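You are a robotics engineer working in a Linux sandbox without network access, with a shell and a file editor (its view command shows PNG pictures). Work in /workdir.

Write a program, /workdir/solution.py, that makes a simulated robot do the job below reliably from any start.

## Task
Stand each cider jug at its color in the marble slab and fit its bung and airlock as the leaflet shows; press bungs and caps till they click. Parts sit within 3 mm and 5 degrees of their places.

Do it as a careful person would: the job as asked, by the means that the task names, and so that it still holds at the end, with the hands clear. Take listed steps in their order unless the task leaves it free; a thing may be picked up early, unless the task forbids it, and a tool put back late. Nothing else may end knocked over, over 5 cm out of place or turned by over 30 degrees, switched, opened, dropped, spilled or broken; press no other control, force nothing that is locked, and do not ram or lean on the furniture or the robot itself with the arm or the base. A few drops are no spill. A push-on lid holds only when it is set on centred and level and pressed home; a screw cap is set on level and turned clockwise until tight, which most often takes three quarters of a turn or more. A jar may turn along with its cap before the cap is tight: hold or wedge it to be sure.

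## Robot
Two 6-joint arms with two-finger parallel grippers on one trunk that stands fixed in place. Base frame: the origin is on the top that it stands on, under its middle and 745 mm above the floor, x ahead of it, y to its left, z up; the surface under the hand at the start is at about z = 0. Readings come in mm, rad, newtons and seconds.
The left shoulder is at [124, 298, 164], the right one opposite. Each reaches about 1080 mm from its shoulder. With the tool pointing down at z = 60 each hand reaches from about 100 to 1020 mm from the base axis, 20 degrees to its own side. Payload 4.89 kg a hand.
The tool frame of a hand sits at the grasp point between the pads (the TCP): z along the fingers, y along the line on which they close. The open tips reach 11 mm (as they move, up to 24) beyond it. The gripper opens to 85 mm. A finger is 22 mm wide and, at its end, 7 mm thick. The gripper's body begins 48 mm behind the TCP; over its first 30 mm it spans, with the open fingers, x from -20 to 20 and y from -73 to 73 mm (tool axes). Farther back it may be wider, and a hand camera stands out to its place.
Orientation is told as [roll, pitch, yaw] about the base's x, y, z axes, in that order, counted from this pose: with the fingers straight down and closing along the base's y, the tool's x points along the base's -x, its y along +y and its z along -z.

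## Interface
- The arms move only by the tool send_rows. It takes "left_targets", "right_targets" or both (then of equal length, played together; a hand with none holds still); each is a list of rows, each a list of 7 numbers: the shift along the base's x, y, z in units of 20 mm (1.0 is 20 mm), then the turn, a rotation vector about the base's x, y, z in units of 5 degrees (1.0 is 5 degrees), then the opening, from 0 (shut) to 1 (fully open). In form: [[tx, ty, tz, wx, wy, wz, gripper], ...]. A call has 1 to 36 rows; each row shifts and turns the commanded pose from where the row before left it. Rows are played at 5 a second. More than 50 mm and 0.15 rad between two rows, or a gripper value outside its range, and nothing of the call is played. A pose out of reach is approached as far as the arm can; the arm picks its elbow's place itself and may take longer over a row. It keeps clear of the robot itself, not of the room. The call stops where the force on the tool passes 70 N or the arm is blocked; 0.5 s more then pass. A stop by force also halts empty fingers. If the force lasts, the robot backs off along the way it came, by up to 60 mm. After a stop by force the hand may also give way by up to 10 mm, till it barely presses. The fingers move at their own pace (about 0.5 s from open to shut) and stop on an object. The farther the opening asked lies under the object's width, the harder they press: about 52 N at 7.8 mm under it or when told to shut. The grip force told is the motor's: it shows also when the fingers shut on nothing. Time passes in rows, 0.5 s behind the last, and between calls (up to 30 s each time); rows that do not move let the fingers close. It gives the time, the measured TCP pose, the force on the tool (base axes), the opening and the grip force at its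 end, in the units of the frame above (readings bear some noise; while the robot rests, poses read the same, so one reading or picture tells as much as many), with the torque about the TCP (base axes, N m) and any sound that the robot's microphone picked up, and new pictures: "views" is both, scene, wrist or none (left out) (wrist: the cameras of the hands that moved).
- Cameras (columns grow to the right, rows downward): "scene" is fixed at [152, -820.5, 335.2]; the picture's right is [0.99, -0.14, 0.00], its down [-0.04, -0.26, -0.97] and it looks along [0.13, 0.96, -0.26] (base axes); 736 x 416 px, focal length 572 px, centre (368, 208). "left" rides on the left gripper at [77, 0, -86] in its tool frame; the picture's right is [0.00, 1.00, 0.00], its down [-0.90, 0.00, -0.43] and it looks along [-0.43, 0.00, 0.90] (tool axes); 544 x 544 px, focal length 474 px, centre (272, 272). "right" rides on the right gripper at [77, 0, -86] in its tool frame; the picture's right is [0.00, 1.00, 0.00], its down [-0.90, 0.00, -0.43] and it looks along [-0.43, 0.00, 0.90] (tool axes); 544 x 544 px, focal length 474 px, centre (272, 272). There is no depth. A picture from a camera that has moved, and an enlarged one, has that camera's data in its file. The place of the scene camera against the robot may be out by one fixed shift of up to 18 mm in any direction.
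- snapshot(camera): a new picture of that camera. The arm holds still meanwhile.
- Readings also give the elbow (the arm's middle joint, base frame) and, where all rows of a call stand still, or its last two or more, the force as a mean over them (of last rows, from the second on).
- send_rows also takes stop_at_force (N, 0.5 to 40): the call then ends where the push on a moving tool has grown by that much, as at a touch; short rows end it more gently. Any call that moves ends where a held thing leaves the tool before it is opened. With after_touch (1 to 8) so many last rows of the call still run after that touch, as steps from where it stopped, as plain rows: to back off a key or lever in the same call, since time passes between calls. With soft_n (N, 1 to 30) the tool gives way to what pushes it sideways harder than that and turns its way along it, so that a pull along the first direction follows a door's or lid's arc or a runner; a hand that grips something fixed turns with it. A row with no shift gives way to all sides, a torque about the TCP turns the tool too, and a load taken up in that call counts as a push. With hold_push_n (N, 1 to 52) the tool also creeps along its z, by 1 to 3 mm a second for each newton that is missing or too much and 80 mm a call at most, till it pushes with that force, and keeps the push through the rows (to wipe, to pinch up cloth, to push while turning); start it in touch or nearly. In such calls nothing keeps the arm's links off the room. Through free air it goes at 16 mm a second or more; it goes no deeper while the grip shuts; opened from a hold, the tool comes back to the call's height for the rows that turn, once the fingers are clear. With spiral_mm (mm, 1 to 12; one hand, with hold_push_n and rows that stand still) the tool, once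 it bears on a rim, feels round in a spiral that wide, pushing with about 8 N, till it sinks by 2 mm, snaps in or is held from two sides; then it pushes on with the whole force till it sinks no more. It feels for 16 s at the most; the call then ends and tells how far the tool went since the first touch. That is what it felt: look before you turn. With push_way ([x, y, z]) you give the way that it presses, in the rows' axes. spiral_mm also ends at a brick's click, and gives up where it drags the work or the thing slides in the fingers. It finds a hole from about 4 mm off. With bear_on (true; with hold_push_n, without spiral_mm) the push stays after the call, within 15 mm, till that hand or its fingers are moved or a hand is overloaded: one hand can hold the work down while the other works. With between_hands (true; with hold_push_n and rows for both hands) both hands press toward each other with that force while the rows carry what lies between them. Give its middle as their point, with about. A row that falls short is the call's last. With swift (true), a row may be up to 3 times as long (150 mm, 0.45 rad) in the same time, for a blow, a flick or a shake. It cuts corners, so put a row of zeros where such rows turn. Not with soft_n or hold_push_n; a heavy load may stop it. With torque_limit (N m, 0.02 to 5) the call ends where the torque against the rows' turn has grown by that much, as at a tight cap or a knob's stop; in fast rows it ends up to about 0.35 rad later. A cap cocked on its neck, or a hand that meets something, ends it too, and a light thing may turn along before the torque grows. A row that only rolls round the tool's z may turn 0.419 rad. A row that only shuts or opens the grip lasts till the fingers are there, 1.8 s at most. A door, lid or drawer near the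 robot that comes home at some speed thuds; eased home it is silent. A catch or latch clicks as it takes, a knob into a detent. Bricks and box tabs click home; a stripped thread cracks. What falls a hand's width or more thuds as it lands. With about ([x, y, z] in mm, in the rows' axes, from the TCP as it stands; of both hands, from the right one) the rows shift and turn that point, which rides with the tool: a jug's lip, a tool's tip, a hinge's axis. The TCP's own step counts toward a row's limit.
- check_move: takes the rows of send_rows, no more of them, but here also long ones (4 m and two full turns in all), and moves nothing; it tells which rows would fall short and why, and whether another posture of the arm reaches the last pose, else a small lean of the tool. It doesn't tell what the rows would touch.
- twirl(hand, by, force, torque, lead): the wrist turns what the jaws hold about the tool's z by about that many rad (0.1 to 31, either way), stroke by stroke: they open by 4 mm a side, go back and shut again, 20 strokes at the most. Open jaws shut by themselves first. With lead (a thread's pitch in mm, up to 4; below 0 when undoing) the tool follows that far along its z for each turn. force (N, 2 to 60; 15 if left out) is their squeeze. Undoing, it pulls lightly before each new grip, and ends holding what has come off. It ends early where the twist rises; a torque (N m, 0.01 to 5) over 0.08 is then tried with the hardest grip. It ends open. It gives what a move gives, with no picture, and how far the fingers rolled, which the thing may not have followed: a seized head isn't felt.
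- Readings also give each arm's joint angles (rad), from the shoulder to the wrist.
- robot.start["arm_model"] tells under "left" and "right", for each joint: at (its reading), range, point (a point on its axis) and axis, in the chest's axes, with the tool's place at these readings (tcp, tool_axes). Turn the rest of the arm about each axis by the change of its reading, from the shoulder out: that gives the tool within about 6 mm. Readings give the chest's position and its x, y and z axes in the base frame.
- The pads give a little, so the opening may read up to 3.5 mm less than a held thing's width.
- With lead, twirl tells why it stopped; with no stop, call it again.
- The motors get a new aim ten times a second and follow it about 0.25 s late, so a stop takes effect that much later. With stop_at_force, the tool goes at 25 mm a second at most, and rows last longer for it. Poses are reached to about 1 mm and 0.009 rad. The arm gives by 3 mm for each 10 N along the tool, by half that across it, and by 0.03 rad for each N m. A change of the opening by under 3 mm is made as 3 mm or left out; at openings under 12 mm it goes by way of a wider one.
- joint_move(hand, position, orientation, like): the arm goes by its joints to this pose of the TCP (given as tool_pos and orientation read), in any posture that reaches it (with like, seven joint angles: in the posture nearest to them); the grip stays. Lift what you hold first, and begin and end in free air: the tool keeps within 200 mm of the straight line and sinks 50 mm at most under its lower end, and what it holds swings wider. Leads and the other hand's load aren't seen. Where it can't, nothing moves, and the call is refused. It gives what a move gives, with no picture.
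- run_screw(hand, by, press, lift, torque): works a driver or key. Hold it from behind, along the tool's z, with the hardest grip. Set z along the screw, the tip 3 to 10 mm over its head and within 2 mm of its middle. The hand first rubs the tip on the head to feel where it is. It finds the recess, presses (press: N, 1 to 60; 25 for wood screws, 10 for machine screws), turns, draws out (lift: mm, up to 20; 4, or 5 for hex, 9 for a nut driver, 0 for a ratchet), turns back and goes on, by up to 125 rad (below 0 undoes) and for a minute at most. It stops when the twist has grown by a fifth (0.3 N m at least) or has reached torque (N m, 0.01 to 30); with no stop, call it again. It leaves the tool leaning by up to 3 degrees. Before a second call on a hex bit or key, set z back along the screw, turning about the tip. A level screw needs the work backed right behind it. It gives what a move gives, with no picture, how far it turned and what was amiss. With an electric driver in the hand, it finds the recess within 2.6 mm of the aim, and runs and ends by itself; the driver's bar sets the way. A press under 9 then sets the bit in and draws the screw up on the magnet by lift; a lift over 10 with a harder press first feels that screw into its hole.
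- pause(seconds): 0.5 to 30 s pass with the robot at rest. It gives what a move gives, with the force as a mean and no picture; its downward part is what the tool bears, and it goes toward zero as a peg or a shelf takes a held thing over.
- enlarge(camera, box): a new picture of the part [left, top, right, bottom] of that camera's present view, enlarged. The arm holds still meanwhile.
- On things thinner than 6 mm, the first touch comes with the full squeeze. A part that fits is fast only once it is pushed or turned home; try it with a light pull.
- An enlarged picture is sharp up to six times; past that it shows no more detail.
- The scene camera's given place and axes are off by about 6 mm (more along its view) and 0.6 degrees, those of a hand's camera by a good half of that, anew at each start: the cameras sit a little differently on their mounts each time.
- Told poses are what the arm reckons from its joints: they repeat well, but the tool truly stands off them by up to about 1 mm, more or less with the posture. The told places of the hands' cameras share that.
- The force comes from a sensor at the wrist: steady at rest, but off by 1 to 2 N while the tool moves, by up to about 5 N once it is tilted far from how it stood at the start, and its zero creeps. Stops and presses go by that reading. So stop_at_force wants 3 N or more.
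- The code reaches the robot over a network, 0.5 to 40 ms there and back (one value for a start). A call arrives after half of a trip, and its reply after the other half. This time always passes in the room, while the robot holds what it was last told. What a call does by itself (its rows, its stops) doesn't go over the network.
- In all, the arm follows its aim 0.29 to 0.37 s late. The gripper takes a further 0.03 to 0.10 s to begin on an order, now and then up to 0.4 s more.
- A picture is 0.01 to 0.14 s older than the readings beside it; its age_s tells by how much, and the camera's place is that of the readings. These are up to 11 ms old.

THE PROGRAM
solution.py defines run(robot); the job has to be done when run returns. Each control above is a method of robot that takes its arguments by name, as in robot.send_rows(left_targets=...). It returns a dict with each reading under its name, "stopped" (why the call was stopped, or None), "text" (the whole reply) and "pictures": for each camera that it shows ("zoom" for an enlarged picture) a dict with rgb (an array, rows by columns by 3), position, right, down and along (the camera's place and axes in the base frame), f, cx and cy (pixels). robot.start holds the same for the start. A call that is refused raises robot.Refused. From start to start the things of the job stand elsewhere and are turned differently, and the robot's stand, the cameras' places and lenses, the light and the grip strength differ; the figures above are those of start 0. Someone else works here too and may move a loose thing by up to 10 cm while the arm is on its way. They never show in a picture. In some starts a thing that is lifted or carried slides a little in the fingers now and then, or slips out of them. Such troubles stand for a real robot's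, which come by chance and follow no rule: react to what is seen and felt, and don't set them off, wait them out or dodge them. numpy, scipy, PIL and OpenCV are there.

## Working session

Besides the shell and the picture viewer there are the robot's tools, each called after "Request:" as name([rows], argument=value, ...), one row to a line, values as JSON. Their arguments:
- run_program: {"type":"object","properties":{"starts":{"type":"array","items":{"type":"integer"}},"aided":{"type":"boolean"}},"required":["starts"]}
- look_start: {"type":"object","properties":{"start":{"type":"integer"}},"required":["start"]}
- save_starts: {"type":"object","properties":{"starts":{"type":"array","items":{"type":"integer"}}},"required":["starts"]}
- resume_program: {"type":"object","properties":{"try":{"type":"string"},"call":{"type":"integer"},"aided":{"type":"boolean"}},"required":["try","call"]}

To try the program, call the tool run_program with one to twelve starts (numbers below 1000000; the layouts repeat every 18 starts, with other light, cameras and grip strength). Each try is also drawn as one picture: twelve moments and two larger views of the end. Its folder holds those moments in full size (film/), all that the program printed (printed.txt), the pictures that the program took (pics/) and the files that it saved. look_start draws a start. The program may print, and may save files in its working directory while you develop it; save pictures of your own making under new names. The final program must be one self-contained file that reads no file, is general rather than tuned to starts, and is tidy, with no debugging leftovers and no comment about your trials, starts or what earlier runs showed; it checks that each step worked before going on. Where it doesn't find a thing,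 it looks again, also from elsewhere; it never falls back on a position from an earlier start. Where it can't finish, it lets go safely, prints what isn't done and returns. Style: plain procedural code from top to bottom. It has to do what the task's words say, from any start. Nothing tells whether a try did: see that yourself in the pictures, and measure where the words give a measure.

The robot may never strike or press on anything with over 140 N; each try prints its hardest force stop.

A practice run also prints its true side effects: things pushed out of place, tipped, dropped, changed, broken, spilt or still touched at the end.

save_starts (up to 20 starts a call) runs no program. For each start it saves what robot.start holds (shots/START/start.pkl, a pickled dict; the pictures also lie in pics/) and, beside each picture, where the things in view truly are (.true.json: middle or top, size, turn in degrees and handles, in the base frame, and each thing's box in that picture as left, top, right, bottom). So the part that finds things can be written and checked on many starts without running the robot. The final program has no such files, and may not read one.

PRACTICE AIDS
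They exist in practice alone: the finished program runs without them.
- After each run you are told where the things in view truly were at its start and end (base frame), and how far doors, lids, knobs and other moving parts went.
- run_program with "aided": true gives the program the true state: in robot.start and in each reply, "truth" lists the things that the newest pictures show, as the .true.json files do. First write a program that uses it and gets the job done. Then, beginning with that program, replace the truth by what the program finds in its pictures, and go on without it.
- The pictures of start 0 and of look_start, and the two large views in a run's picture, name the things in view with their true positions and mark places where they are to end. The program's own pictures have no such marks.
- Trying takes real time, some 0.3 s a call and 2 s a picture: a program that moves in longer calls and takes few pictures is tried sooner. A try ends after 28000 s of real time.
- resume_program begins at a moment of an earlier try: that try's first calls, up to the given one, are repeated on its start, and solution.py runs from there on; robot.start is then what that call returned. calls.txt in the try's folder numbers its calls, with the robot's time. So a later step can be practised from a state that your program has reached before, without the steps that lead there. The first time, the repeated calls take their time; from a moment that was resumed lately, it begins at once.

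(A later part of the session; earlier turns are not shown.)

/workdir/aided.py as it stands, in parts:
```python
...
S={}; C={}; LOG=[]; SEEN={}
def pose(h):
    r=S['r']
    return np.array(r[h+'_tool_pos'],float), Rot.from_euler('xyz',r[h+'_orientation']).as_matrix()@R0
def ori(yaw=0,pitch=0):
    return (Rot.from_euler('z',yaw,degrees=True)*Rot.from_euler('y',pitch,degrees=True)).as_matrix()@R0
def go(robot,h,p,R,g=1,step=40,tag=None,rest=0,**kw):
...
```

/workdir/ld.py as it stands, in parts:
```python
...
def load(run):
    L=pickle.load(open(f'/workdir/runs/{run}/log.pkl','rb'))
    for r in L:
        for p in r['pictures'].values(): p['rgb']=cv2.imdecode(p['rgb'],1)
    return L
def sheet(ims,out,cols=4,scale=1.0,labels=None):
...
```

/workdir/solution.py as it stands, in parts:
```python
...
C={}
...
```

Request:
run_program(starts=[5], aided=true)

```text
start 5: the program ran to its end; ended at 10 s after 222 calls; force stops 0; side effects: none; picture: runs/013_start5/film.png
truly, at the start (base frame, mm): marble jug slab middle [269.0, 123.0, 9.0], turned -83.0 degrees; brown stoneware jug middle [370.0, -146.0, 83.0], turned -55.0 degrees; airlock chamber middle [270.0, -122.0, 55.0], turned -90.0 degrees; airlock float middle [370.0, -250.0, 31.0], turned -90.0 degrees; blue stoneware jug middle [379.0, 441.0, 83.0], turned -63.0 degrees; airlock chamber middle [283.0, 479.0, 55.0], turned -98.0 degrees; airlock float middle [363.0, 338.0, 31.0], turned -98.0 degrees; rubber bung middle [270.0, -185.0, 46.0], turned -90.0 degrees; airlock cap middle [275.0, -258.0, 18.0], turned -90.0 degrees; rubber bung middle [274.0, 417.0, 46.0], turned -98.0 degrees; airlock cap middle [268.0, 344.0, 18.0], turned -98.0 degrees; airlock leaflet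 middle [606.0, 112.0, 133.0], turned -86.0 degrees; brown jug board middle [325.0, -190.0, 24.0], turned -90.0 degrees
truly, at the end (base frame, mm): brown stoneware jug middle [370.0, -146.0, 83.0], turned -55.0 degrees; airlock chamber middle [270.0, -122.0, 55.0], turned -90.0 degrees; airlock float middle [370.0, -250.0, 31.0], turned -90.0 degrees; blue stoneware jug middle [379.0, 441.0, 83.0], turned -63.0 degrees; airlock float middle [363.0, 338.0, 31.0], turned -98.0 degrees; rubber bung middle [270.0, -185.0, 46.0], turned -90.0 degrees; airlock cap middle [275.0, -258.0, 18.0], turned -90.0 degrees; blue jug board middle [328.0, 404.0, 24.0], turned -98.0 degrees; small green t-shirt middle [317.0, -476.0, 32.0], its own corners (two of the hem, then the upper outer ends) [[241.0, -481.0, 2.0], [311.0, -473.0, 1.0], [370.0, -570.0, 1.0], [264.0, -406.0, 1.0]], the middle of its top edge [409.0, -502.0, 2.0], 20% lying open; brown jug board middle [325.0, -190.0, 24.0], turned -90.0 degrees
```

```bash
cd /workdir; sed "s/'truth': \[.*//" $(ls -d runs/* | tail -1)/out.txt | cut -c1-900
```

```text
{'stopped': None, 'text': "left hand would fall short: row 2 (row 2: the arm would meet the robot's body; short by 19.0 mm and 0.0 rad; no clear posture reaches the last pose from here; it does with the tool turned by [0.035, 0.262, 0.0] rad about the base axes)", 'left hand would fall short': "row 2 (row 2: the arm would meet the robot's body; short by 19.0 mm and 0.0 rad; no clear posture reaches the last pose from here; it does with the tool turned by [0.035, 0.262, 0.0] rad about the base axes)", 
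{'stopped': None, 'text': 'every row is in reach', 'every row is in reach': '', 
[268, 344, 37] 0  . . . . . . . . . . . . . . . . . .
[252, 347, 37] 0  . . . . . . . . . . . . . . . . . .
[278, 414, 37] 0  . . . . . . . . . . . . . . . . . .
[260, 351, 37] 0  . . . . . . . . . . . . . . . . . .
[254, 285, 37] 0  . . . . . . . . . . . . . . . . . .
[258, 358, 73] 0  . . . . . . . . . . . . . . . . . .
[261, 420, 73] 0  . . . . . . . . . . . . . . . . . .
[265, 437, 94] 0  . . . . . . . . . . . . . . . . . .
[261, 410, 94] 0  . . . . . . . . . . . . . . . . . .
[267, 421, 94] 0  . . . . . . . . . . . . . . . . . .
[346, 337, 60] 0  . . . . . . . . . . . . . . . . . .
[220, 400, 37] 0  . . . . . . . . . . . . . . . . . .
```

```bash
cd /workdir; ls; cat aided.py; cat ld.py; ls runs
```

```text
aided.py
exp_head.py
ld.py
lib0.py
mont.py
pics
runs
shots
solution.py
start0
tab.py
import numpy as np, cv2, pickle
from scipy.spatial.transform import Rotation as Rot
R0=np.diag([-1.,1.,-1.])
S={}; C={}; LOG=[]; SEEN={}
def pose(h):
    r=S['r']
    return np.array(r[h+'_tool_pos'],float), Rot.from_euler('xyz',r[h+'_orientation']).as_matrix()@R0
def ori(yaw=0,pitch=0):
    return (Rot.from_euler('z',yaw,degrees=True)*Rot.from_euler('y',pitch,degrees=True)).as_matrix()@R0
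def go(robot,h,p,R,g=1,step=40,tag=None,rest=0,**kw):
    p0,Ra=C[h]; p=np.array(p,float); d=p-p0
    w=Rot.from_matrix(R@Ra.T).as_rotvec()
    n=int(max(1,np.ceil(np.linalg.norm(d)/step),np.ceil(np.linalg.norm(w)/0.14)))
    rows=[[*map(float,d/n/20),*map(float,np.degrees(w)/n/5),float(g)]]*n+[[0,0,0,0,0,0,float(g)]]*(rest+(1 if tag else 0))
    while rows:
        r=S['r']=robot.send_rows(**{h+'_targets':rows[:36]},views='wrist' if tag and len(rows)<=36 else 'none',**kw)
        rows=rows[36:]
        extra=[l[:110] for l in r['text'].split('\n') if not l.startswith(('left_','right_','chest','t:','left joints','right joints')) and 'as much as was asked' not in l]
        if extra: print(f"   !! [{r['t']}]",extra, r[h+'_tool_pos'],r[h+'_gripper_width'])
        if r['stopped']: break
    q,Q=pose(h)
    if r['stopped']:
        t=np.clip((q-p0)@d/max(d@d,1e-9),0,1); C[h]=(p0+t*d,Rot.from_rotvec(w*t).as_matrix()@Ra)
    elif 'stop_at_force' in kw: C[h]=(p,R)
    else: C[h]=(p+0.25*(q-p),R)
    if tag and r['pictures']:
        LOG.append({**r,'tag':tag,'hand':h})
    return r
def brief(tag,r,h):
    print(f"[{r['t']:.1f}] {h} {tag}: p",r[h+'_tool_pos'],'F',r[h+'_ft_force'],'w',r[h+'_gripper_width'],r[h+'_finger_force'],bool(r['stopped']))
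def find(r,name,near):
    c=[t for t in r.get('truth',[]) if name in t['name']]
    return min(c,key=lambda t:np.hypot(*(np.array(t['centre'][:2])-near[:2]))) if c else None
def st(t): return t and (t['name'],t['centre'],t['yaw'],t['tilt'],t['foot_top_z'])
def uv(a): return np.array([np.cos(np.radians(a)),np.sin(np.radians(a))])
def look(robot,h,xy,ztop,yaw,g,tag,depth=160,lat=35):
    return go(robot,h,[*(np.array(xy[:2])+uv(yaw)*(77-lat)),ztop+depth-86],ori(yaw),g,tag=tag)
TIP={'jug':22.8,'bung':23.2,'chamber':22.8,'float':23.7,'cap':22.2}
W={'jug':35,'bung':33,'chamber':34,'float':22,'cap':40}
GRIP={'jug':16,'bung':9.5,'chamber':25,'float':12,'cap':9.5}
SQ={'jug':9,'bung':12,'cap':8,'chamber':5,'float':5}
def run(robot):
    try: job(robot)
    finally:
        for r in LOG:
            r['pictures']={k:{**p,'rgb':cv2.imencode('.png',p['rgb'])[1]} for k,p in r['pictures'].items()}
        pickle.dump(LOG,open('log.pkl','wb'))
def job(robot):
    S['r']=robot.start
    home={'left':np.array([330,480,330.]),'right':np.array([330,-330,330.])}
    col={'left':'blue','right':'brown'}; flip={'left':0,'right':180}; sg={'left':-1,'right':1}
    for h in home:
        C[h]=pose(h); p,R=C[h]; go(robot,h,[p[0],p[1],360],R)
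    things={}
    for h,y in (('right',-200),('left',400)):
        r=go(robot,h,[350,y,360],ori(0,25.5),tag='board')
        b=things[h,'board']=find(r,col[h]+' jug board',np.array([325,y]))
        for n in ('jug','bung','chamber','float','cap'):
            things[h,n]=find(r,'stoneware' if n=='jug' else n,np.array(b['centre']))
        r=go(robot,h,[330,90,360],ori(0,25.5),tag='slab')
        slab=find(r,'slab',np.array([300,90]))
        for z,yaws in ((330,(-45,45,135)),(195,(135,45,-45))):
            for yaw in yaws: go(robot,h,[*slab['centre'][:2],z],ori(sg[h]*yaw),tag='cal')
        go(robot,h,[*slab['centre'][:2],330],ori(0))
        go(robot,h,home[h],ori(sg[h]*90))
    for n in ('jug','bung','chamber','float','cap'):
        for h in ('left','right'):
          for attempt in range(3):
            nm='stoneware' if n=='jug' else n
            t=things[h,n]
            yaw=t['yaw']+flip[h]
            g0=(W[n]+22)/85
            go(robot,h,[*t['centre'][:2],270],ori(yaw),g0)
            for k in range(3):
                r=look(robot,h,t['centre'],t['foot_top_z'][1],yaw,g0,n+' pick look',depth=160 if n in('jug','chamber') else 210)
                t2=find(r,nm,np.array(t['centre']))
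                if t2 is None or np.hypot(*(np.array(t2['centre'])-t['centre'])[:2])>150:
                    print('NOT IN VIEW',st(t)); r=look(robot,h,t['centre'],t['foot_top_z'][1],yaw,g0,n+' wide look',depth=380,lat=77); t2=find(r,nm,np.array(t['centre']))
                moved=np.hypot(*(np.array(t2['centre'])-t['centre'])[:2])>2
                if moved: print('MOVED',r['t'],st(t),st(t2))
                t=t2; yaw=t['yaw']+flip[h]
                if not moved: break
            c=np.array(t['centre'][:2]); top=t['foot_top_z'][1]
            if n=='jug': c=c-uv(t['yaw'])
            zg=top-GRIP[n]+TIP[n]
            go(robot,h,[*c,max(pose(h)[0][2],top+50)],ori(yaw),g0)
            r=go(robot,h,[*c,top+40],ori(yaw),g0,tag=n+' above')
            t2=find(r,nm,c)
            if t2 is None or np.hypot(*(np.array(t2['centre'])-t['centre'])[:2])>2:
                print('MOVED late',r['t'],st(t),st(t2)); things[h,n]=t2 or t; go(robot,h,[*c,270],ori(yaw),g0); continue
            r=go(robot,h,[*c,zg],ori(yaw),g0,stop_at_force=8)
            if r['stopped']: brief(n+' down',r,h)
            g=max(0,(W[n]-SQ[n])/85)
            r=go(robot,h,[*c,zg],ori(yaw),g,rest=2); brief(n+' grip',r,h)
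            u=uv(slab['yaw']); q=np.array(slab['centre'][:2])+u*(55 if h=='left' else -55)
            yaw2=slab['yaw']+flip[h]
            zc=330 if n=='jug' else 300
            lost=False
            for p,y,step,tag in (([*c,zg+45],yaw,15,'lift'),([*c,zc],yaw,30,None),([*q,zc],yaw2,30,'over')):
                r=go(robot,h,p,ori(y),g,step=step,tag=tag and n+' '+tag)
                if r[h+'_finger_force']<3 or r['stopped']: lost=True; break
                if tag:
                    t2=find(r,nm,np.array(p)); off=np.array([*t2['centre'][:2],t2['foot_top_z'][1]+TIP[n]-GRIP[n]])-r[h+'_tool_pos']
                    if np.abs(off).max()>2.2 or t2['tilt']>1 or abs(t2['yaw']-y+flip[h])>2: print('SLID',r['t'],h,n,tag,off.round(1),st(t2),y)
            if not lost:
                s2=find(r,'slab',q)
                if s2 and s2['centre']!=slab['centre']: print('SLAB moved',st(slab),st(s2)); slab=s2
                q=np.array(slab['centre'][:2])+uv(slab['yaw'])*(55 if h=='left' else -55)
                if n!='jug':
                    j=find(r,col[h]+' stoneware',q)
                    q=np.array(j['centre'][:2])-uv(j['yaw'])
                    lip=j['foot_top_z'][1]
                    ztop={'bung':lip,'chamber':lip+12,'float':lip+60,'cap':lip+60}[n]
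                    seat={'bung':lip+12,'chamber':lip+60,'float':lip+60+GRIP[n]+1.5,'cap':lip+63}[n]
                    r=look(robot,h,q,ztop,yaw2,g,n+' target look',depth={'chamber':200,'float':165}.get(n,160))
                else: seat=148
                zs=seat-GRIP[n]+TIP[n]
                clear={'jug':25,'bung':22,'chamber':40,'float':34,'cap':15}[n]
                if not r['stopped']: r=go(robot,h,[*q,zs+clear+5],ori(yaw2),g,step=25)
                if not r['stopped']: r=go(robot,h,[*q,zs+clear],ori(yaw2),g,tag=n+' hover')
                lost=r[h+'_finger_force']<3 or r['stopped']
            if lost:
                brief(n+' LOST',r,h); p,R=pose(h)
                r=go(robot,h,p,R,g0,rest=5,tag='lost'); print('    ',st(find(r,nm,p)))
                r=go(robot,h,[p[0]+30,p[1],360],ori(0,25.5),g0,tag='lost wide'); t2=find(r,nm,p); print('    ',st(t2))
                if t2 is None or t2['tilt']>5: return
                things[h,n]=t2; continue
            t2=find(r,nm,q); off=np.array([*t2['centre'][:2],t2['foot_top_z'][1]+TIP[n]-GRIP[n]])-r[h+'_tool_pos']
            if np.abs(off).max()>2.2 or t2['tilt']>1:
                print('SLID',r['t'],h,n,'hover',off.round(1),st(t2)); q=q-off[:2]; zs-=off[2]
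                go(robot,h,[*q,zs+clear],ori(yaw2),g)
            r=go(robot,h,[*q,zs-(0 if n=='float' else 6)],ori(yaw2),g,step=3,stop_at_force=6); brief(n+' touch (seat z %.1f)'%zs,r,h)
            if n in('bung','cap'):
                for f in (15,25,35):
                    r=go(robot,h,[*q,zs-16],ori(yaw2),g,step=1.5,stop_at_force=f); brief(n+' push %d'%f,r,h)
                    if 'snap' in r['text']: break
                go(robot,h,[*q,pose(h)[0][2]],ori(yaw2),g)
            r=go(robot,h,*C[h],g0,rest=2); 
            go(robot,h,[*q,zs+50],ori(yaw2),g0,step=20)
            r=look(robot,h,q,{'float':208}.get(n,seat),yaw2,g0,n+' check'); print('    ',st(find(r,nm,q)))
            p,R=pose(h)
            go(robot,h,[p[0],p[1],310],ori(yaw2),g0)
            go(robot,h,home[h],ori(sg[h]*90),g0)
            break
import pickle,cv2,numpy as np
def load(run):
    L=pickle.load(open(f'/workdir/runs/{run}/log.pkl','rb'))
    for r in L:
        for p in r['pictures'].values(): p['rgb']=cv2.imdecode(p['rgb'],1)
    return L
def sheet(ims,out,cols=4,scale=1.0,labels=None):
    ims=[cv2.resize(i,None,fx=scale,fy=scale,interpolation=cv2.INTER_AREA) if scale!=1 else i.copy() for i in ims]
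    h=max(i.shape[0] for i in ims); w=max(i.shape[1] for i in ims)
    M=np.zeros((h*((len(ims)+cols-1)//cols),w*cols,3),np.uint8)
    for k,i in enumerate(ims):
        if i.ndim==2: i=np.dstack([i]*3)
        i=np.ascontiguousarray(i)
        if labels: cv2.putText(i,str(labels[k]),(3,12),0,0.42,(0,255,0),1)
        M[k//cols*h:k//cols*h+i.shape[0],k%cols*w:k%cols*w+i.shape[1]]=i
    cv2.imwrite(out,M[:,:,::-1])
002_start1
003_start0
004_start0
005_start0
006_start0
007_start0
008_start0
009_start0
010_start0
011_start0
012_start1
012_start2
012_start3
012_start4
012_start5
012_start6
013_start5
```

```bash
cd /workdir; cat tab.py; python3 tab.py 2>&1 | head -60; python3 -c "
from ld import *
L=load('012_start1')
print([(i,r['hand'][0],r['tag']) for i,r in enumerate(L)])
print(L[0]['text'])
print({k:v for k,v in L[0]['pictures']['right'].items() if k!='rgb'})
print(L[0]['truth'][:3])
"
```

```text
import json,pickle,sys
for s in range(18):
    d=pickle.load(open(f'shots/{s}/start.pkl','rb'))
    seen={}
    for c in ['scene','left','right']:
        for t in json.load(open(f'shots/{s}/pics/000_{c}.true.json'))['things']:
            seen[(t['name'],tuple(t['centre']))]=t
    p=d['pictures']['scene']
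    print('== start',s,'L',d['left_tool_pos'],d['left_orientation'],'R',d['right_tool_pos'],d['right_orientation'],'cam',p['position'],p['f'],p['rgb'].shape, d['pictures']['left']['f'], d['chest position'], d['arm_model']['left']['point'][0], d['arm_model']['right']['point'][0])
    for k in sorted(seen):
        t=seen[k]; print('   ',t['name'],t['centre'],t['size'],t['yaw'],t['tilt'],t['foot_top_z'], {a:b for a,b in t.items() if a not in ('name','centre','size','yaw','tilt','foot_top_z','box')} or '')
== start 0 L [548.2, 523.6, 298.8] [0.0, 0.0, 0.0] R [549.7, -112.9, 296.4] [0.0, 0.0, -0.002] cam [ 152.  -820.5  335.2] 571.5 (416, 736, 3) 474.4 [-0.1, 0.1, 164.0] [60.0, 420.0, 0.0] [60.0, -420.0, 0.0]
    airlock cap [275.0, -308.0, 18.0] [40.0, 40.0, 12.0] -90.0 0 [12.0, 24.0] 
    airlock cap [281.0, 275.0, 18.0] [40.0, 40.0, 12.0] -85.0 0 [12.0, 24.0] 
    airlock chamber [265.0, 410.0, 55.0] [34.0, 34.0, 82.0] -85.0 0 [14.0, 96.0] 
    airlock chamber [270.0, -172.0, 55.0] [34.0, 34.0, 82.0] -90.0 0 [14.0, 96.0] 
    airlock float [370.0, -300.0, 31.0] [22.0, 22.0, 37.0] -90.0 0 [12.0, 49.0] 
    airlock float [375.0, 291.0, 31.0] [22.0, 22.0, 37.0] -85.0 0 [12.0, 49.0] 
    airlock leaflet [608.0, 93.0, 133.0] [420.0, 193.0, 265.0] -86.0 0 [0.0, 265.0] 
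    blue jug board [326.0, 347.0, 24.0] [220.0, 200.0, 48.0] -85.0 0 [0.0, 48.0] 
    blue stoneware jug [367.0, 395.0, 83.0] [82.0, 80.0, 142.0] -50.0 0 [12.0, 154.0] 
    brown jug board [325.0, -240.0, 24.0] [220.0, 200.0, 48.0] -90.0 0 [0.0, 48.0] 
    brown stoneware jug [370.0, -196.0, 83.0] [82.0, 80.0, 142.0] -55.0 0 [12.0, 154.0] 
    marble jug slab [269.0, 53.0, 9.0] [260.0, 136.0, 18.0] -85.0 0 [0.0, 18.0] 
    rubber bung [270.0, -235.0, 46.0] [33.0, 33.0, 28.0] -90.0 0 [32.0, 60.0] 
    rubber bung [270.0, 348.0, 46.0] [33.0, 33.0, 28.0] -85.0 0 [32.0, 60.0] 
== start 1 L [650.5, 470.9, 269.6] [0.0, 0.0, 0.0] R [601.6, -85.2, 302.3] [0.0, 0.0, 0.0] cam [  -8.6  -50.6 1051.4] 413.0 (416, 736, 3) 474.4 [0.1, 0.0, 164.0] [60.0, 420.0, 0.0] [60.0, -420.0, 0.0]
    airlock cap [274.0, 278.0, 18.0] [40.0, 40.0, 12.0] -92.0 0 [12.0, 24.0] 
    airlock chamber [270.0, -172.0, 55.0] [34.0, 34.0, 82.0] -90.0 0 [14.0, 96.0] 
    airlock chamber [274.0, 414.0, 55.0] [34.0, 34.0, 82.0] -92.0 0 [14.0, 96.0] 
    airlock float [370.0, -300.0, 31.0] [22.0, 22.0, 37.0] -90.0 0 [12.0, 49.0] 
    airlock float [370.0, 282.0, 31.0] [22.0, 22.0, 37.0] -92.0 0 [12.0, 49.0] 
    airlock leaflet [591.0, 9.0, 133.0] [420.0, 193.0, 265.0] -99.0 0 [0.0, 265.0] 
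    blue jug board [327.0, 344.0, 24.0] [220.0, 200.0, 48.0] -92.0 0 [0.0, 48.0] 
    blue stoneware jug [374.0, 387.0, 83.0] [82.0, 80.0, 142.0] -57.0 0 [12.0, 154.0] 
    brown jug board [325.0, -240.0, 24.0] [220.0, 200.0, 48.0] -90.0 0 [0.0, 48.0] 
    brown stoneware jug [370.0, -196.0, 83.0] [82.0, 80.0, 142.0] -55.0 0 [12.0, 154.0] 
    marble jug slab [328.0, 62.0, 9.0] [260.0, 136.0, 18.0] -65.0 0 [0.0, 18.0] 
    rubber bung [270.0, -235.0, 46.0] [33.0, 33.0, 28.0] -90.0 0 [32.0, 60.0] 
    rubber bung [272.0, 351.0, 46.0] [33.0, 33.0, 28.0] -92.0 0 [32.0, 60.0] 
    uncapped bottle [800.0, -450.0, 230.0] [62.0, 62.0, 230.0] 0.0 0 [115.0, 345.0] 
== start 2 L [491.6, 440.3, 268.0] [0.0, 0.0, 0.0] R [625.1, -132.6, 250.8] [0.002, 0.0, 0.0] cam [  85.7  135.7 1052.6] 469.3 (416, 736, 3) 474.4 [-0.0, 0.0, 163.9] [60.0, 420.0, 0.0] [60.0, -420.0, 0.0]
    airlock cap [269.0, 274.0, 18.0] [40.0, 40.0, 12.0] -89.0 0 [12.0, 24.0] 
    airlock cap [275.0, -302.0, 18.0] [40.0, 40.0, 12.0] -92.0 0 [12.0, 24.0] 
    airlock chamber [261.0, 410.0, 55.0] [34.0, 34.0, 82.0] -89.0 0 [14.0, 96.0] 
    airlock chamber [276.0, -166.0, 55.0] [34.0, 34.0, 82.0] -92.0 0 [14.0, 96.0] 
    airlock float [364.0, 284.0, 31.0] [22.0, 22.0, 37.0] -89.0 0 [12.0, 49.0] 
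    airlock float [370.0, -298.0, 31.0] [22.0, 22.0, 37.0] -92.0 0 [12.0, 49.0] 
    airlock leaflet [608.0, -68.0, 133.0] [420.0, 193.0, 265.0] -89.0 0 [0.0, 265.0] 
    blue jug board [318.0, 343.0, 24.0] [220.0, 200.0, 48.0] -89.0 0 [0.0, 48.0] 
    blue stoneware jug [362.0, 389.0, 83.0] [82.0, 80.0, 142.0] -54.0 0 [12.0, 154.0] 
    brown jug board [328.0, -236.0, 24.0] [220.0, 200.0, 48.0] -92.0 0 [0.0, 48.0] 
    brown stoneware jug [375.0, -194.0, 83.0] [82.0, 80.0, 142.0] -57.0 0 [12.0, 154.0] 
    marble jug slab [270.0, 65.0, 9.0] [260.0, 136.0, 18.0] -80.0 0 [0.0, 18.0] 
    rubber bung [263.0, 347.0, 46.0] [33.0, 33.0, 28.0] -89.0 0 [32.0, 60.0] 
    rubber bung [273.0, -229.0, 46.0] [33.0, 33.0, 28.0] -92.0 0 [32.0, 60.0] 
== start 3 L [495.5, 439.3, 290.8] [0.0, 0.0, 0.0] R [561.2, 2.2, 304.0] [0.0, 0.0, 0.002] cam [ 44.  211.1 998. ] 558.9 (416, 736, 3) 474.4 [-0.2, -0.2, 163.7] [60.0, 420.0, 0.0] [60.0, -420.0, 0.0]
    airlock cap [277.0, 302.0, 18.0] [40.0, 40.0, 12.0] -87.0 0 [12.0, 24.0] 
    airlock cap [278.0, -310.0, 18.0] [40.0, 40.0, 12.0] -86.0 0 [12.0, 24.0] 
    airlock chamber [265.0, -174.0, 55.0] [34.0, 34.0, 82.0] -86.0 0 [14.0, 96.0] 
    airlock chamber [265.0, 437.0, 55.0] [34.0, 34.0, 82.0] -87.0 0 [14.0, 96.0] 
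    airlock float [371.0, 314.0, 31.0] [22.0, 22.0, 37.0] -87.0 0 [12.0, 49.0] 
    airlock float [373.0, -295.0, 31.0] [22.0, 22.0, 37.0] -86.0 0 [12.0, 49.0] 
    airlock leaflet [586.0, 59.0, 133.0] [420.0, 193.0, 265.0] -101.0 0 [0.0, 265.0] 
    blue jug board [323.0, 372.0, 24.0] [220.0, 200.0, 48.0] -87.0 0 [0.0, 48.0] 
    blue stoneware jug [367.0, 418.0, 83.0] [82.0, 80.0, 142.0] -52.0 0 [12.0, 154.0] 
    brown jug board [324.0, -238.0, 24.0] [220.0, 200.0, 48.0] -86.0 0 [0.0, 48.0] 
    brown stoneware jug [366.0, -191.0, 83.0] [82.0, 80.0, 142.0] -51.0 0 [12.0, 154.0] 
    marble jug slab [315.0, 88.0, 9.0] [260.0, 136.0, 18.0] -79.0 0 [0.0, 18.0] 
    rubber bung [268.0, 374.0, 46.0] [33.0, 33.0, 28.0] -87.0 0 [32.0, 60.0] 
    rubber bung [269.0, -237.0, 46.0] [33.0, 33.0, 28.0] -86.0 0 [32.0, 60.0] 
[(0, 'r', 'board'), (1, 'r', 'slab'), (2, 'r', 'cal'), (3, 'r', 'cal'), (4, 'r', 'cal'), (5, 'r', 'cal'), (6, 'r', 'cal'), (7, 'r', 'cal'), (8, 'l', 'board'), (9, 'l', 'slab'), (10, 'l', 'cal'), (11, 'l', 'cal'), (12, 'l', 'cal'), (13, 'l', 'cal'), (14, 'l', 'cal'), (15, 'l', 'cal'), (16, 'l', 'jug pick look'), (17, 'l', 'jug above'), (18, 'l', 'jug lift'), (19, 'l', 'jug over'), (20, 'l', 'jug hover'), (21, 'l', 'jug check'), (22, 'r', 'jug pick look'), (23, 'r', 'jug above'), (24, 'r', 'jug lift'), (25, 'r', 'jug over'), (26, 'r', 'jug hover'), (27, 'r', 'jug check'), (28, 'l', 'bung pick look'), (29, 'l', 'bung above'), (30, 'l', 'bung lift'), (31, 'l', 'bung over'), (32, 'l', 'bung target look'), (33, 'l', 'bung hover'), (34, 'l', 'bung check'), (35, 'r', 'bung pick look'), (36, 'r', 'bung above'), (37, 'r', 'bung lift'), (38, 'r', 'bung over'), (39, 'r', 'bung target look'), (40, 'r', 'bung hover'), (41, 'r', 'bung check'), (42, 'l', 'chamber pick look'),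 (43, 'l', 'chamber above'), (44, 'l', 'chamber lift'), (45, 'l', 'chamber over'), (46, 'l', 'chamber target look'), (47, 'l', 'chamber hover'), (48, 'l', 'chamber check'), (49, 'r', 'chamber pick look'), (50, 'r', 'chamber above'), (51, 'r', 'chamber lift'), (52, 'r', 'chamber over'), (53, 'r', 'chamber target look'), (54, 'r', 'chamber hover'), (55, 'r', 'chamber check'), (56, 'l', 'float pick look'), (57, 'l', 'float above'), (58, 'l', 'float lift'), (59, 'l', 'float over'), (60, 'l', 'float target look'), (61, 'l', 'float hover'), (62, 'l', 'float check'), (63, 'r', 'float pick look'), (64, 'r', 'float above'), (65, 'r', 'float lift'), (66, 'r', 'float over'), (67, 'r', 'float target look'), (68, 'r', 'float hover'), (69, 'r', 'float check'), (70, 'l', 'cap pick look'), (71, 'l', 'cap above'), (72, 'l', 'cap lift'), (73, 'l', 'cap over'), (74, 'l', 'cap target look'), (75, 'l', 'cap hover'), (76, 'l', 'cap check'), (77, 'r', 'cap pick look'), (78, 'r', 'cap above'), (79, 'r', 'cap lift'), (80, 'r', 'cap over'), (81, 'r', 'cap target look'), (82, 'r', 'cap hover'), (83, 'r', 'cap check')]
t: 4.6
left_tool_pos: [649.9, 470.6, 359.6]
left_orientation: [0.0, 0.0, 0.0]
left_ft_force: [0.4, -0.2, 0.0]
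left_ft_torque: [0.03, 0.06, -0.02]
left_gripper_width: 85.3
left_finger_force: 0.1
left_joint angles: [-0.314, 0.202, 0.0, 1.314, 1.517, 1.571, -0.314]
left_elbow: [143.0, 440.1, 580.0]
right_tool_pos: [350.2, -199.8, 360.0]
right_orientation: [0.0, 0.438, -0.002]
right_ft_force: [-1.5, 1.7, 0.3]
right_ft_torque: [-0.2, -0.23, 0.05]
right_gripper_width: 85.3
right_finger_force: 0.1
right_joint angles: [0.208, -0.122, 0.0, 1.602, 1.051, 1.482, 0.19]
right_elbow: [8.0, -423.9, 586.0]
right joints allow a turn about the tool's z of: [2.793, -3.142]
chest position: [0.1, 0.0, 164.0]
chest axes: [[1.0, -0.0001, 0.0], [0.0001, 1.0, 0.0], [0.0, 0.0, 1.0]]
{'position': array([ 317.5, -199.8,  471.4]), 'right': array([1.3e-03, 1.0e+00, 8.0e-04]), 'down': array([ 1.    , -0.0013,  0.006 ]), 'along': array([ 6.e-03,  8.e-04, -1.e+00]), 'f': 474.4, 'cx': 272.0, 'cy': 272.0, 'age_s': 0.112}
[{'name': 'marble jug slab', 'centre': [328.0, 62.0, 9.0], 'size': [260.0, 136.0, 18.0], 'yaw': -65.0, 'tilt': 0, 'foot_top_z': [0.0, 18.0]}, {'name': 'brown stoneware jug', 'centre': [370.0, -196.0, 83.0], 'size': [82.0, 80.0, 142.0], 'yaw': -55.0, 'tilt': 0, 'foot_top_z': [12.0, 154.0]}, {'name': 'airlock chamber', 'centre': [270.0, -172.0, 55.0], 'size': [34.0, 34.0, 82.0], 'yaw': -90.0, 'tilt': 0, 'foot_top_z': [14.0, 96.0]}]
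```

View /workdir/start0/pics/000_scene.png

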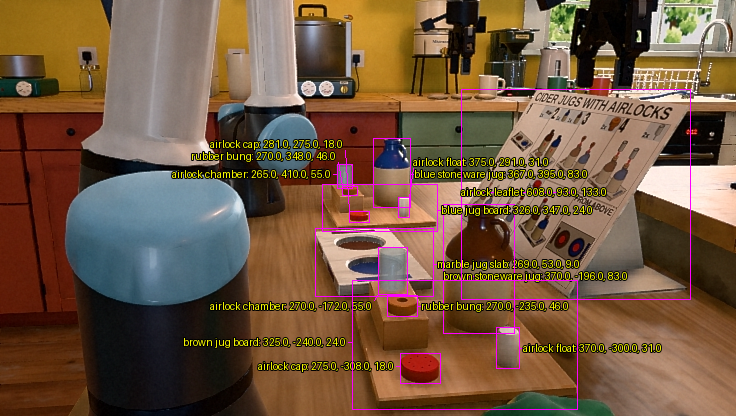

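```bash
cd /workdir; python3 -c "
from ld import *
ims=[];lab=[]
for s in range(1,7):
    L=load(f'012_start{s}')
    for r in L:
        if r['tag'] in('board',) or (r['tag']=='slab' and r['hand']=='left'):
            ims.append(r['pictures'][r['hand']]['rgb']); lab.append(f'{s} {r[\"hand\"]} {r[\"tag\"]}')
sheet(ims,'/tmp/a.png',6,0.6,lab)
"; python3 tab.py | grep -E "==|board|slab|leaflet" | awk '{printf "%s", $0; if ($1=="marble") printf "\n"; else printf " | "}' | sed -E 's/ cam .*\[60.0, -420.0, 0.0\]//; s/\[[0-9.]+, [0-9.]+, [0-9.]+\] (-[0-9.]+) 0 \[0.0, [0-9.]+\]/\1/g; s/ +/ /g; s/\.0//g' | cut -c1-260
```

```text
== start 0 L [548.2, 523.6, 298.8] [0, 0, 0] R [549.7, -112.9, 296.4] [0, 0, -002] | airlock leaflet [608, 93, 133] -86 | blue jug board [326, 347, 24] -85 | brown jug board [325, -240, 24] -90 | marble jug slab [269, 53, 9] -85 
== start 1 L [650.5, 470.9, 269.6] [0, 0, 0] R [601.6, -85.2, 302.3] [0, 0, 0] | airlock leaflet [591, 9, 133] -99 | blue jug board [327, 344, 24] -92 | brown jug board [325, -240, 24] -90 | marble jug slab [328, 62, 9] -65 
== start 2 L [491.6, 440.3, 268] [0, 0, 0] R [625.1, -132.6, 250.8] [002, 0, 0] | airlock leaflet [608, -68, 133] -89 | blue jug board [318, 343, 24] -89 | brown jug board [328, -236, 24] -92 | marble jug slab [270, 65, 9] -80 
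== start 3 L [495.5, 439.3, 290.8] [0, 0, 0] R [561.2, 2.2, 304] [0, 0, 002] | airlock leaflet [586, 59, 133] -101 | blue jug board [323, 372, 24] -87 | brown jug board [324, -238, 24] -86 | marble jug slab [315, 88, 9] -79 
== start 4 L [374.8, 884.9, 334.7] [0, 0, 0] R [387.1, 25.9, 334.2] [0, 002, 0] | airlock leaflet [594, 145, 133] -96 | brown jug board [325, -190, 24] -90 | marble jug slab [274, 108, 9] -106 
== start 5 L [331.2, 767.9, 307.9] [002, 0, 0] R [387.6, 32, 347.8] [002, -002, -002] | airlock leaflet [606, 112, 133] -86 | brown jug board [325, -190, 24] -90 | marble jug slab [269, 123, 9] -83 
== start 6 L [574.6, 429, 306.5] [0, 0, 0] R [559.5, -42.4, 254] [002, 0, -002] | airlock leaflet [581, 33, 133] -97 | blue jug board [330, 367, 24] -95 | brown jug board [314, -231, 24] -85 | marble jug slab [312, 80, 9] -88 
== start 7 L [389.5, 867.7, 308.2] [0, 002, -001] R [386.9, 30.1, 313.8] [0, 002, -002] | airlock leaflet [588, 3, 133] -97 | brown jug board [325, -190, 24] -90 | marble jug slab [279, 100, 9] -66 
== start 8 L [613.5, 483.2, 245.9] [0, 0, 0] R [559.8, -37.6, 315.1] [0, -002, 0] | airlock leaflet [581, 77, 133] -100 | blue jug board [316, 370, 24] -92 | brown jug board [325, -240, 24] -90 | marble jug slab [297, 77, 9] -87 
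== start 9 L [207.4, 921.5, 257.6] [0, 0, 0] R [384.1, 60.6, 325.7] [0, 002, -002] | airlock leaflet [591, 203, 133] -81 | brown jug board [322, -91, 24] -90 | marble jug slab [337, 189, 9] -94 
== start 10 L [481.4, 442.5, 314.2] [0, 0, 002] R [386.9, 36.6, 312.6] [0, 0, 0] | airlock leaflet [589, 124, 133] -98 | blue jug board [317, 414, 24] -96 | brown jug board [329, -189, 24] -93 | marble jug slab [330, 99, 9] -92 
== start 11 L [387.8, 868.9, 265.1] [0, 0, 0] R [474.1, 19, 326.1] [0, 002, -002] | airlock leaflet [601, 162, 133] -95 | brown jug board [322, -188, 24] -87 | marble jug slab [273, 88, 9] -88 
== start 12 L [247.5, 907.7, 286.8] [-002, 0, 0] R [561.2, 1.8, 303.9] [0, -002, 0] | airlock leaflet [616, 140, 133] -92 | brown jug board [312, -185, 24] -83 | marble jug slab [305, 110, 9] -83 
== start 14 L [529.6, 415.4, 335.8] [0, 0, -002] R [555, -84.2, 269.5] [0, -002, -002] | airlock leaflet [597, -5, 133] -91 | blue jug board [329, 338, 24] -89 | brown jug board [325, -240, 24] -90 | marble jug slab [301, 43, 9] -115 
== start 15 L [193.1, 795.3, 338.3] [0, 0, 0] R [560.7, -3.9, 240] [0, 0, 0] | airlock leaflet [576, 8, 133] -98 | brown jug board [325, -190, 24] -90 | marble jug slab [268, 108, 9] -65 
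== start 16 L [586.7, 449.5, 260.6] [0, 0, 0] R [559.4, -43.1, 322.8] [0, 002, 0] | airlock leaflet [590, 70, 133] -94 | blue jug board [312, 346, 24] -98 | brown jug board [323, -239, 24] -94 | marble jug slab [336, 52, 9] -58 
== start 17 L [171.3, 792.5, 260.3] [0, 0, 0] R [560.8, -11.8, 321.1] [0, -002, 0] | airlock leaflet [605, 95, 133] -87 | brown jug board [324, -184, 24] -88 | marble jug slab [271, 130, 9] -71 
```

View /tmp/a.png

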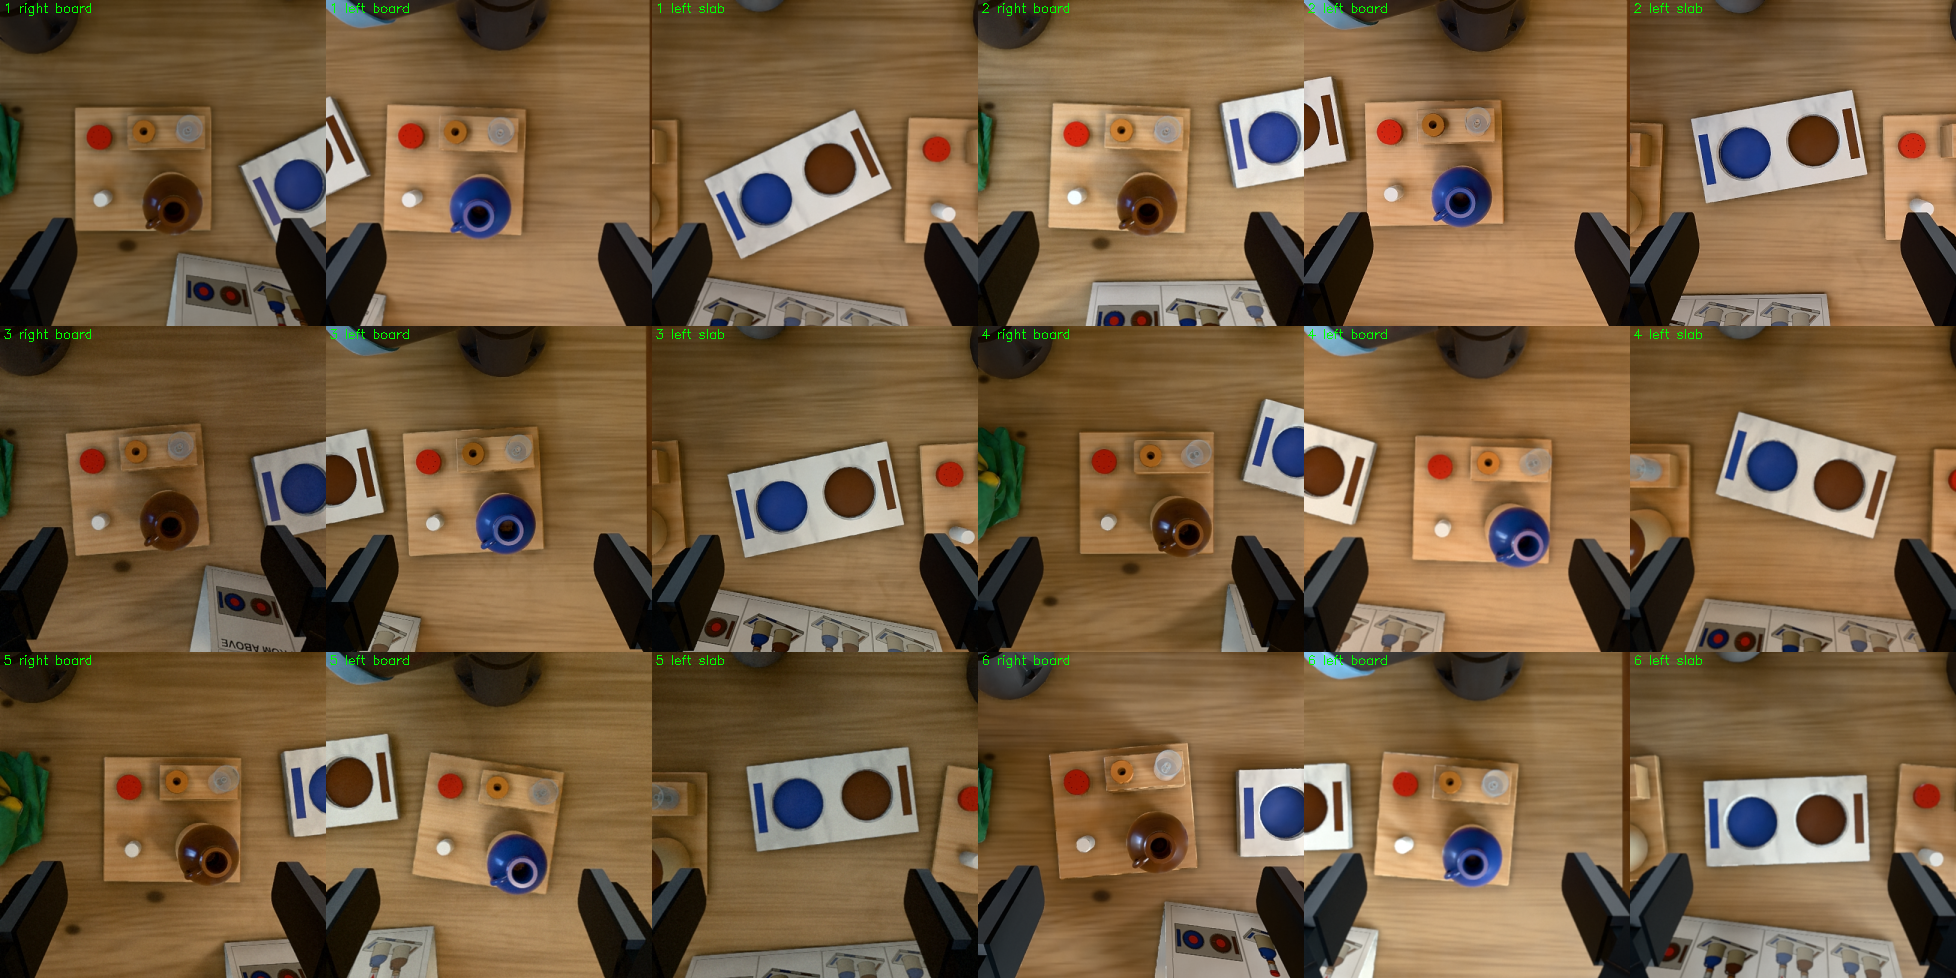

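```bash
cd /workdir; python3 - <<'E'
src=open('aided.py').read()
head=src[:src.index('def job(robot):')]
open('head2.py','w').write(head)
open('solution.py','w').write(head+'''
def ok(robot,h,p,R):
    p0,Ra=C[h]; d=np.array(p,float)-p0; w=Rot.from_matrix(R@Ra.T).as_rotvec()
    t=robot.check_move(**{h+'_targets':[[d[0]/20,d[1]/20,0,*map(float,np.degrees(w)/5),0.7],[0,0,d[2]/20,0,0,0,0.7]]})['text']
    return '.' if 'every row is in reach' in t else ('B' if "body" in t else 'O' if 'other arm' in t else 'J' if 'joint' in t else 'x')
def job(robot):
    S['r']=robot.start
    f=open('out.txt','w')
    for h in ('left','right'):
        C[h]=pose(h); p,R=C[h]; go(robot,h,[p[0],p[1],360],R)
    go(robot,'right',[330,-330,330],ori(90))
    go(robot,'left',[330,400,330],ori(-90))
    for p in ([268,344,36],[262,420,36],[262,440,93],[255,490,73]):
        for lean in (0,10,20):
            s=''
            for yaw in range(-240,61,30):
                a=np.arctan2(p[1]-420,p[0]-60); ax=np.array([np.sin(a),-np.cos(a),0])
                s+=ok(robot,'left',p,Rot.from_rotvec(-ax*np.radians(lean)).as_matrix()@ori(yaw))
            print('left',p,lean,s,file=f)
    go(robot,'left',[300,800,330],ori(-90))
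    go(robot,'right',[330,100,330],ori(90))
    for p in ([268,344,36],[262,420,36],[262,440,93],[255,490,73],[265,560,93],[380,540,160],[380,430,60]):
        print('right',p,''.join(ok(robot,'right',p,ori(yaw)) for yaw in (0,90,180)),file=f)
    f.close()
''')
E
```

```text
(no output)
```

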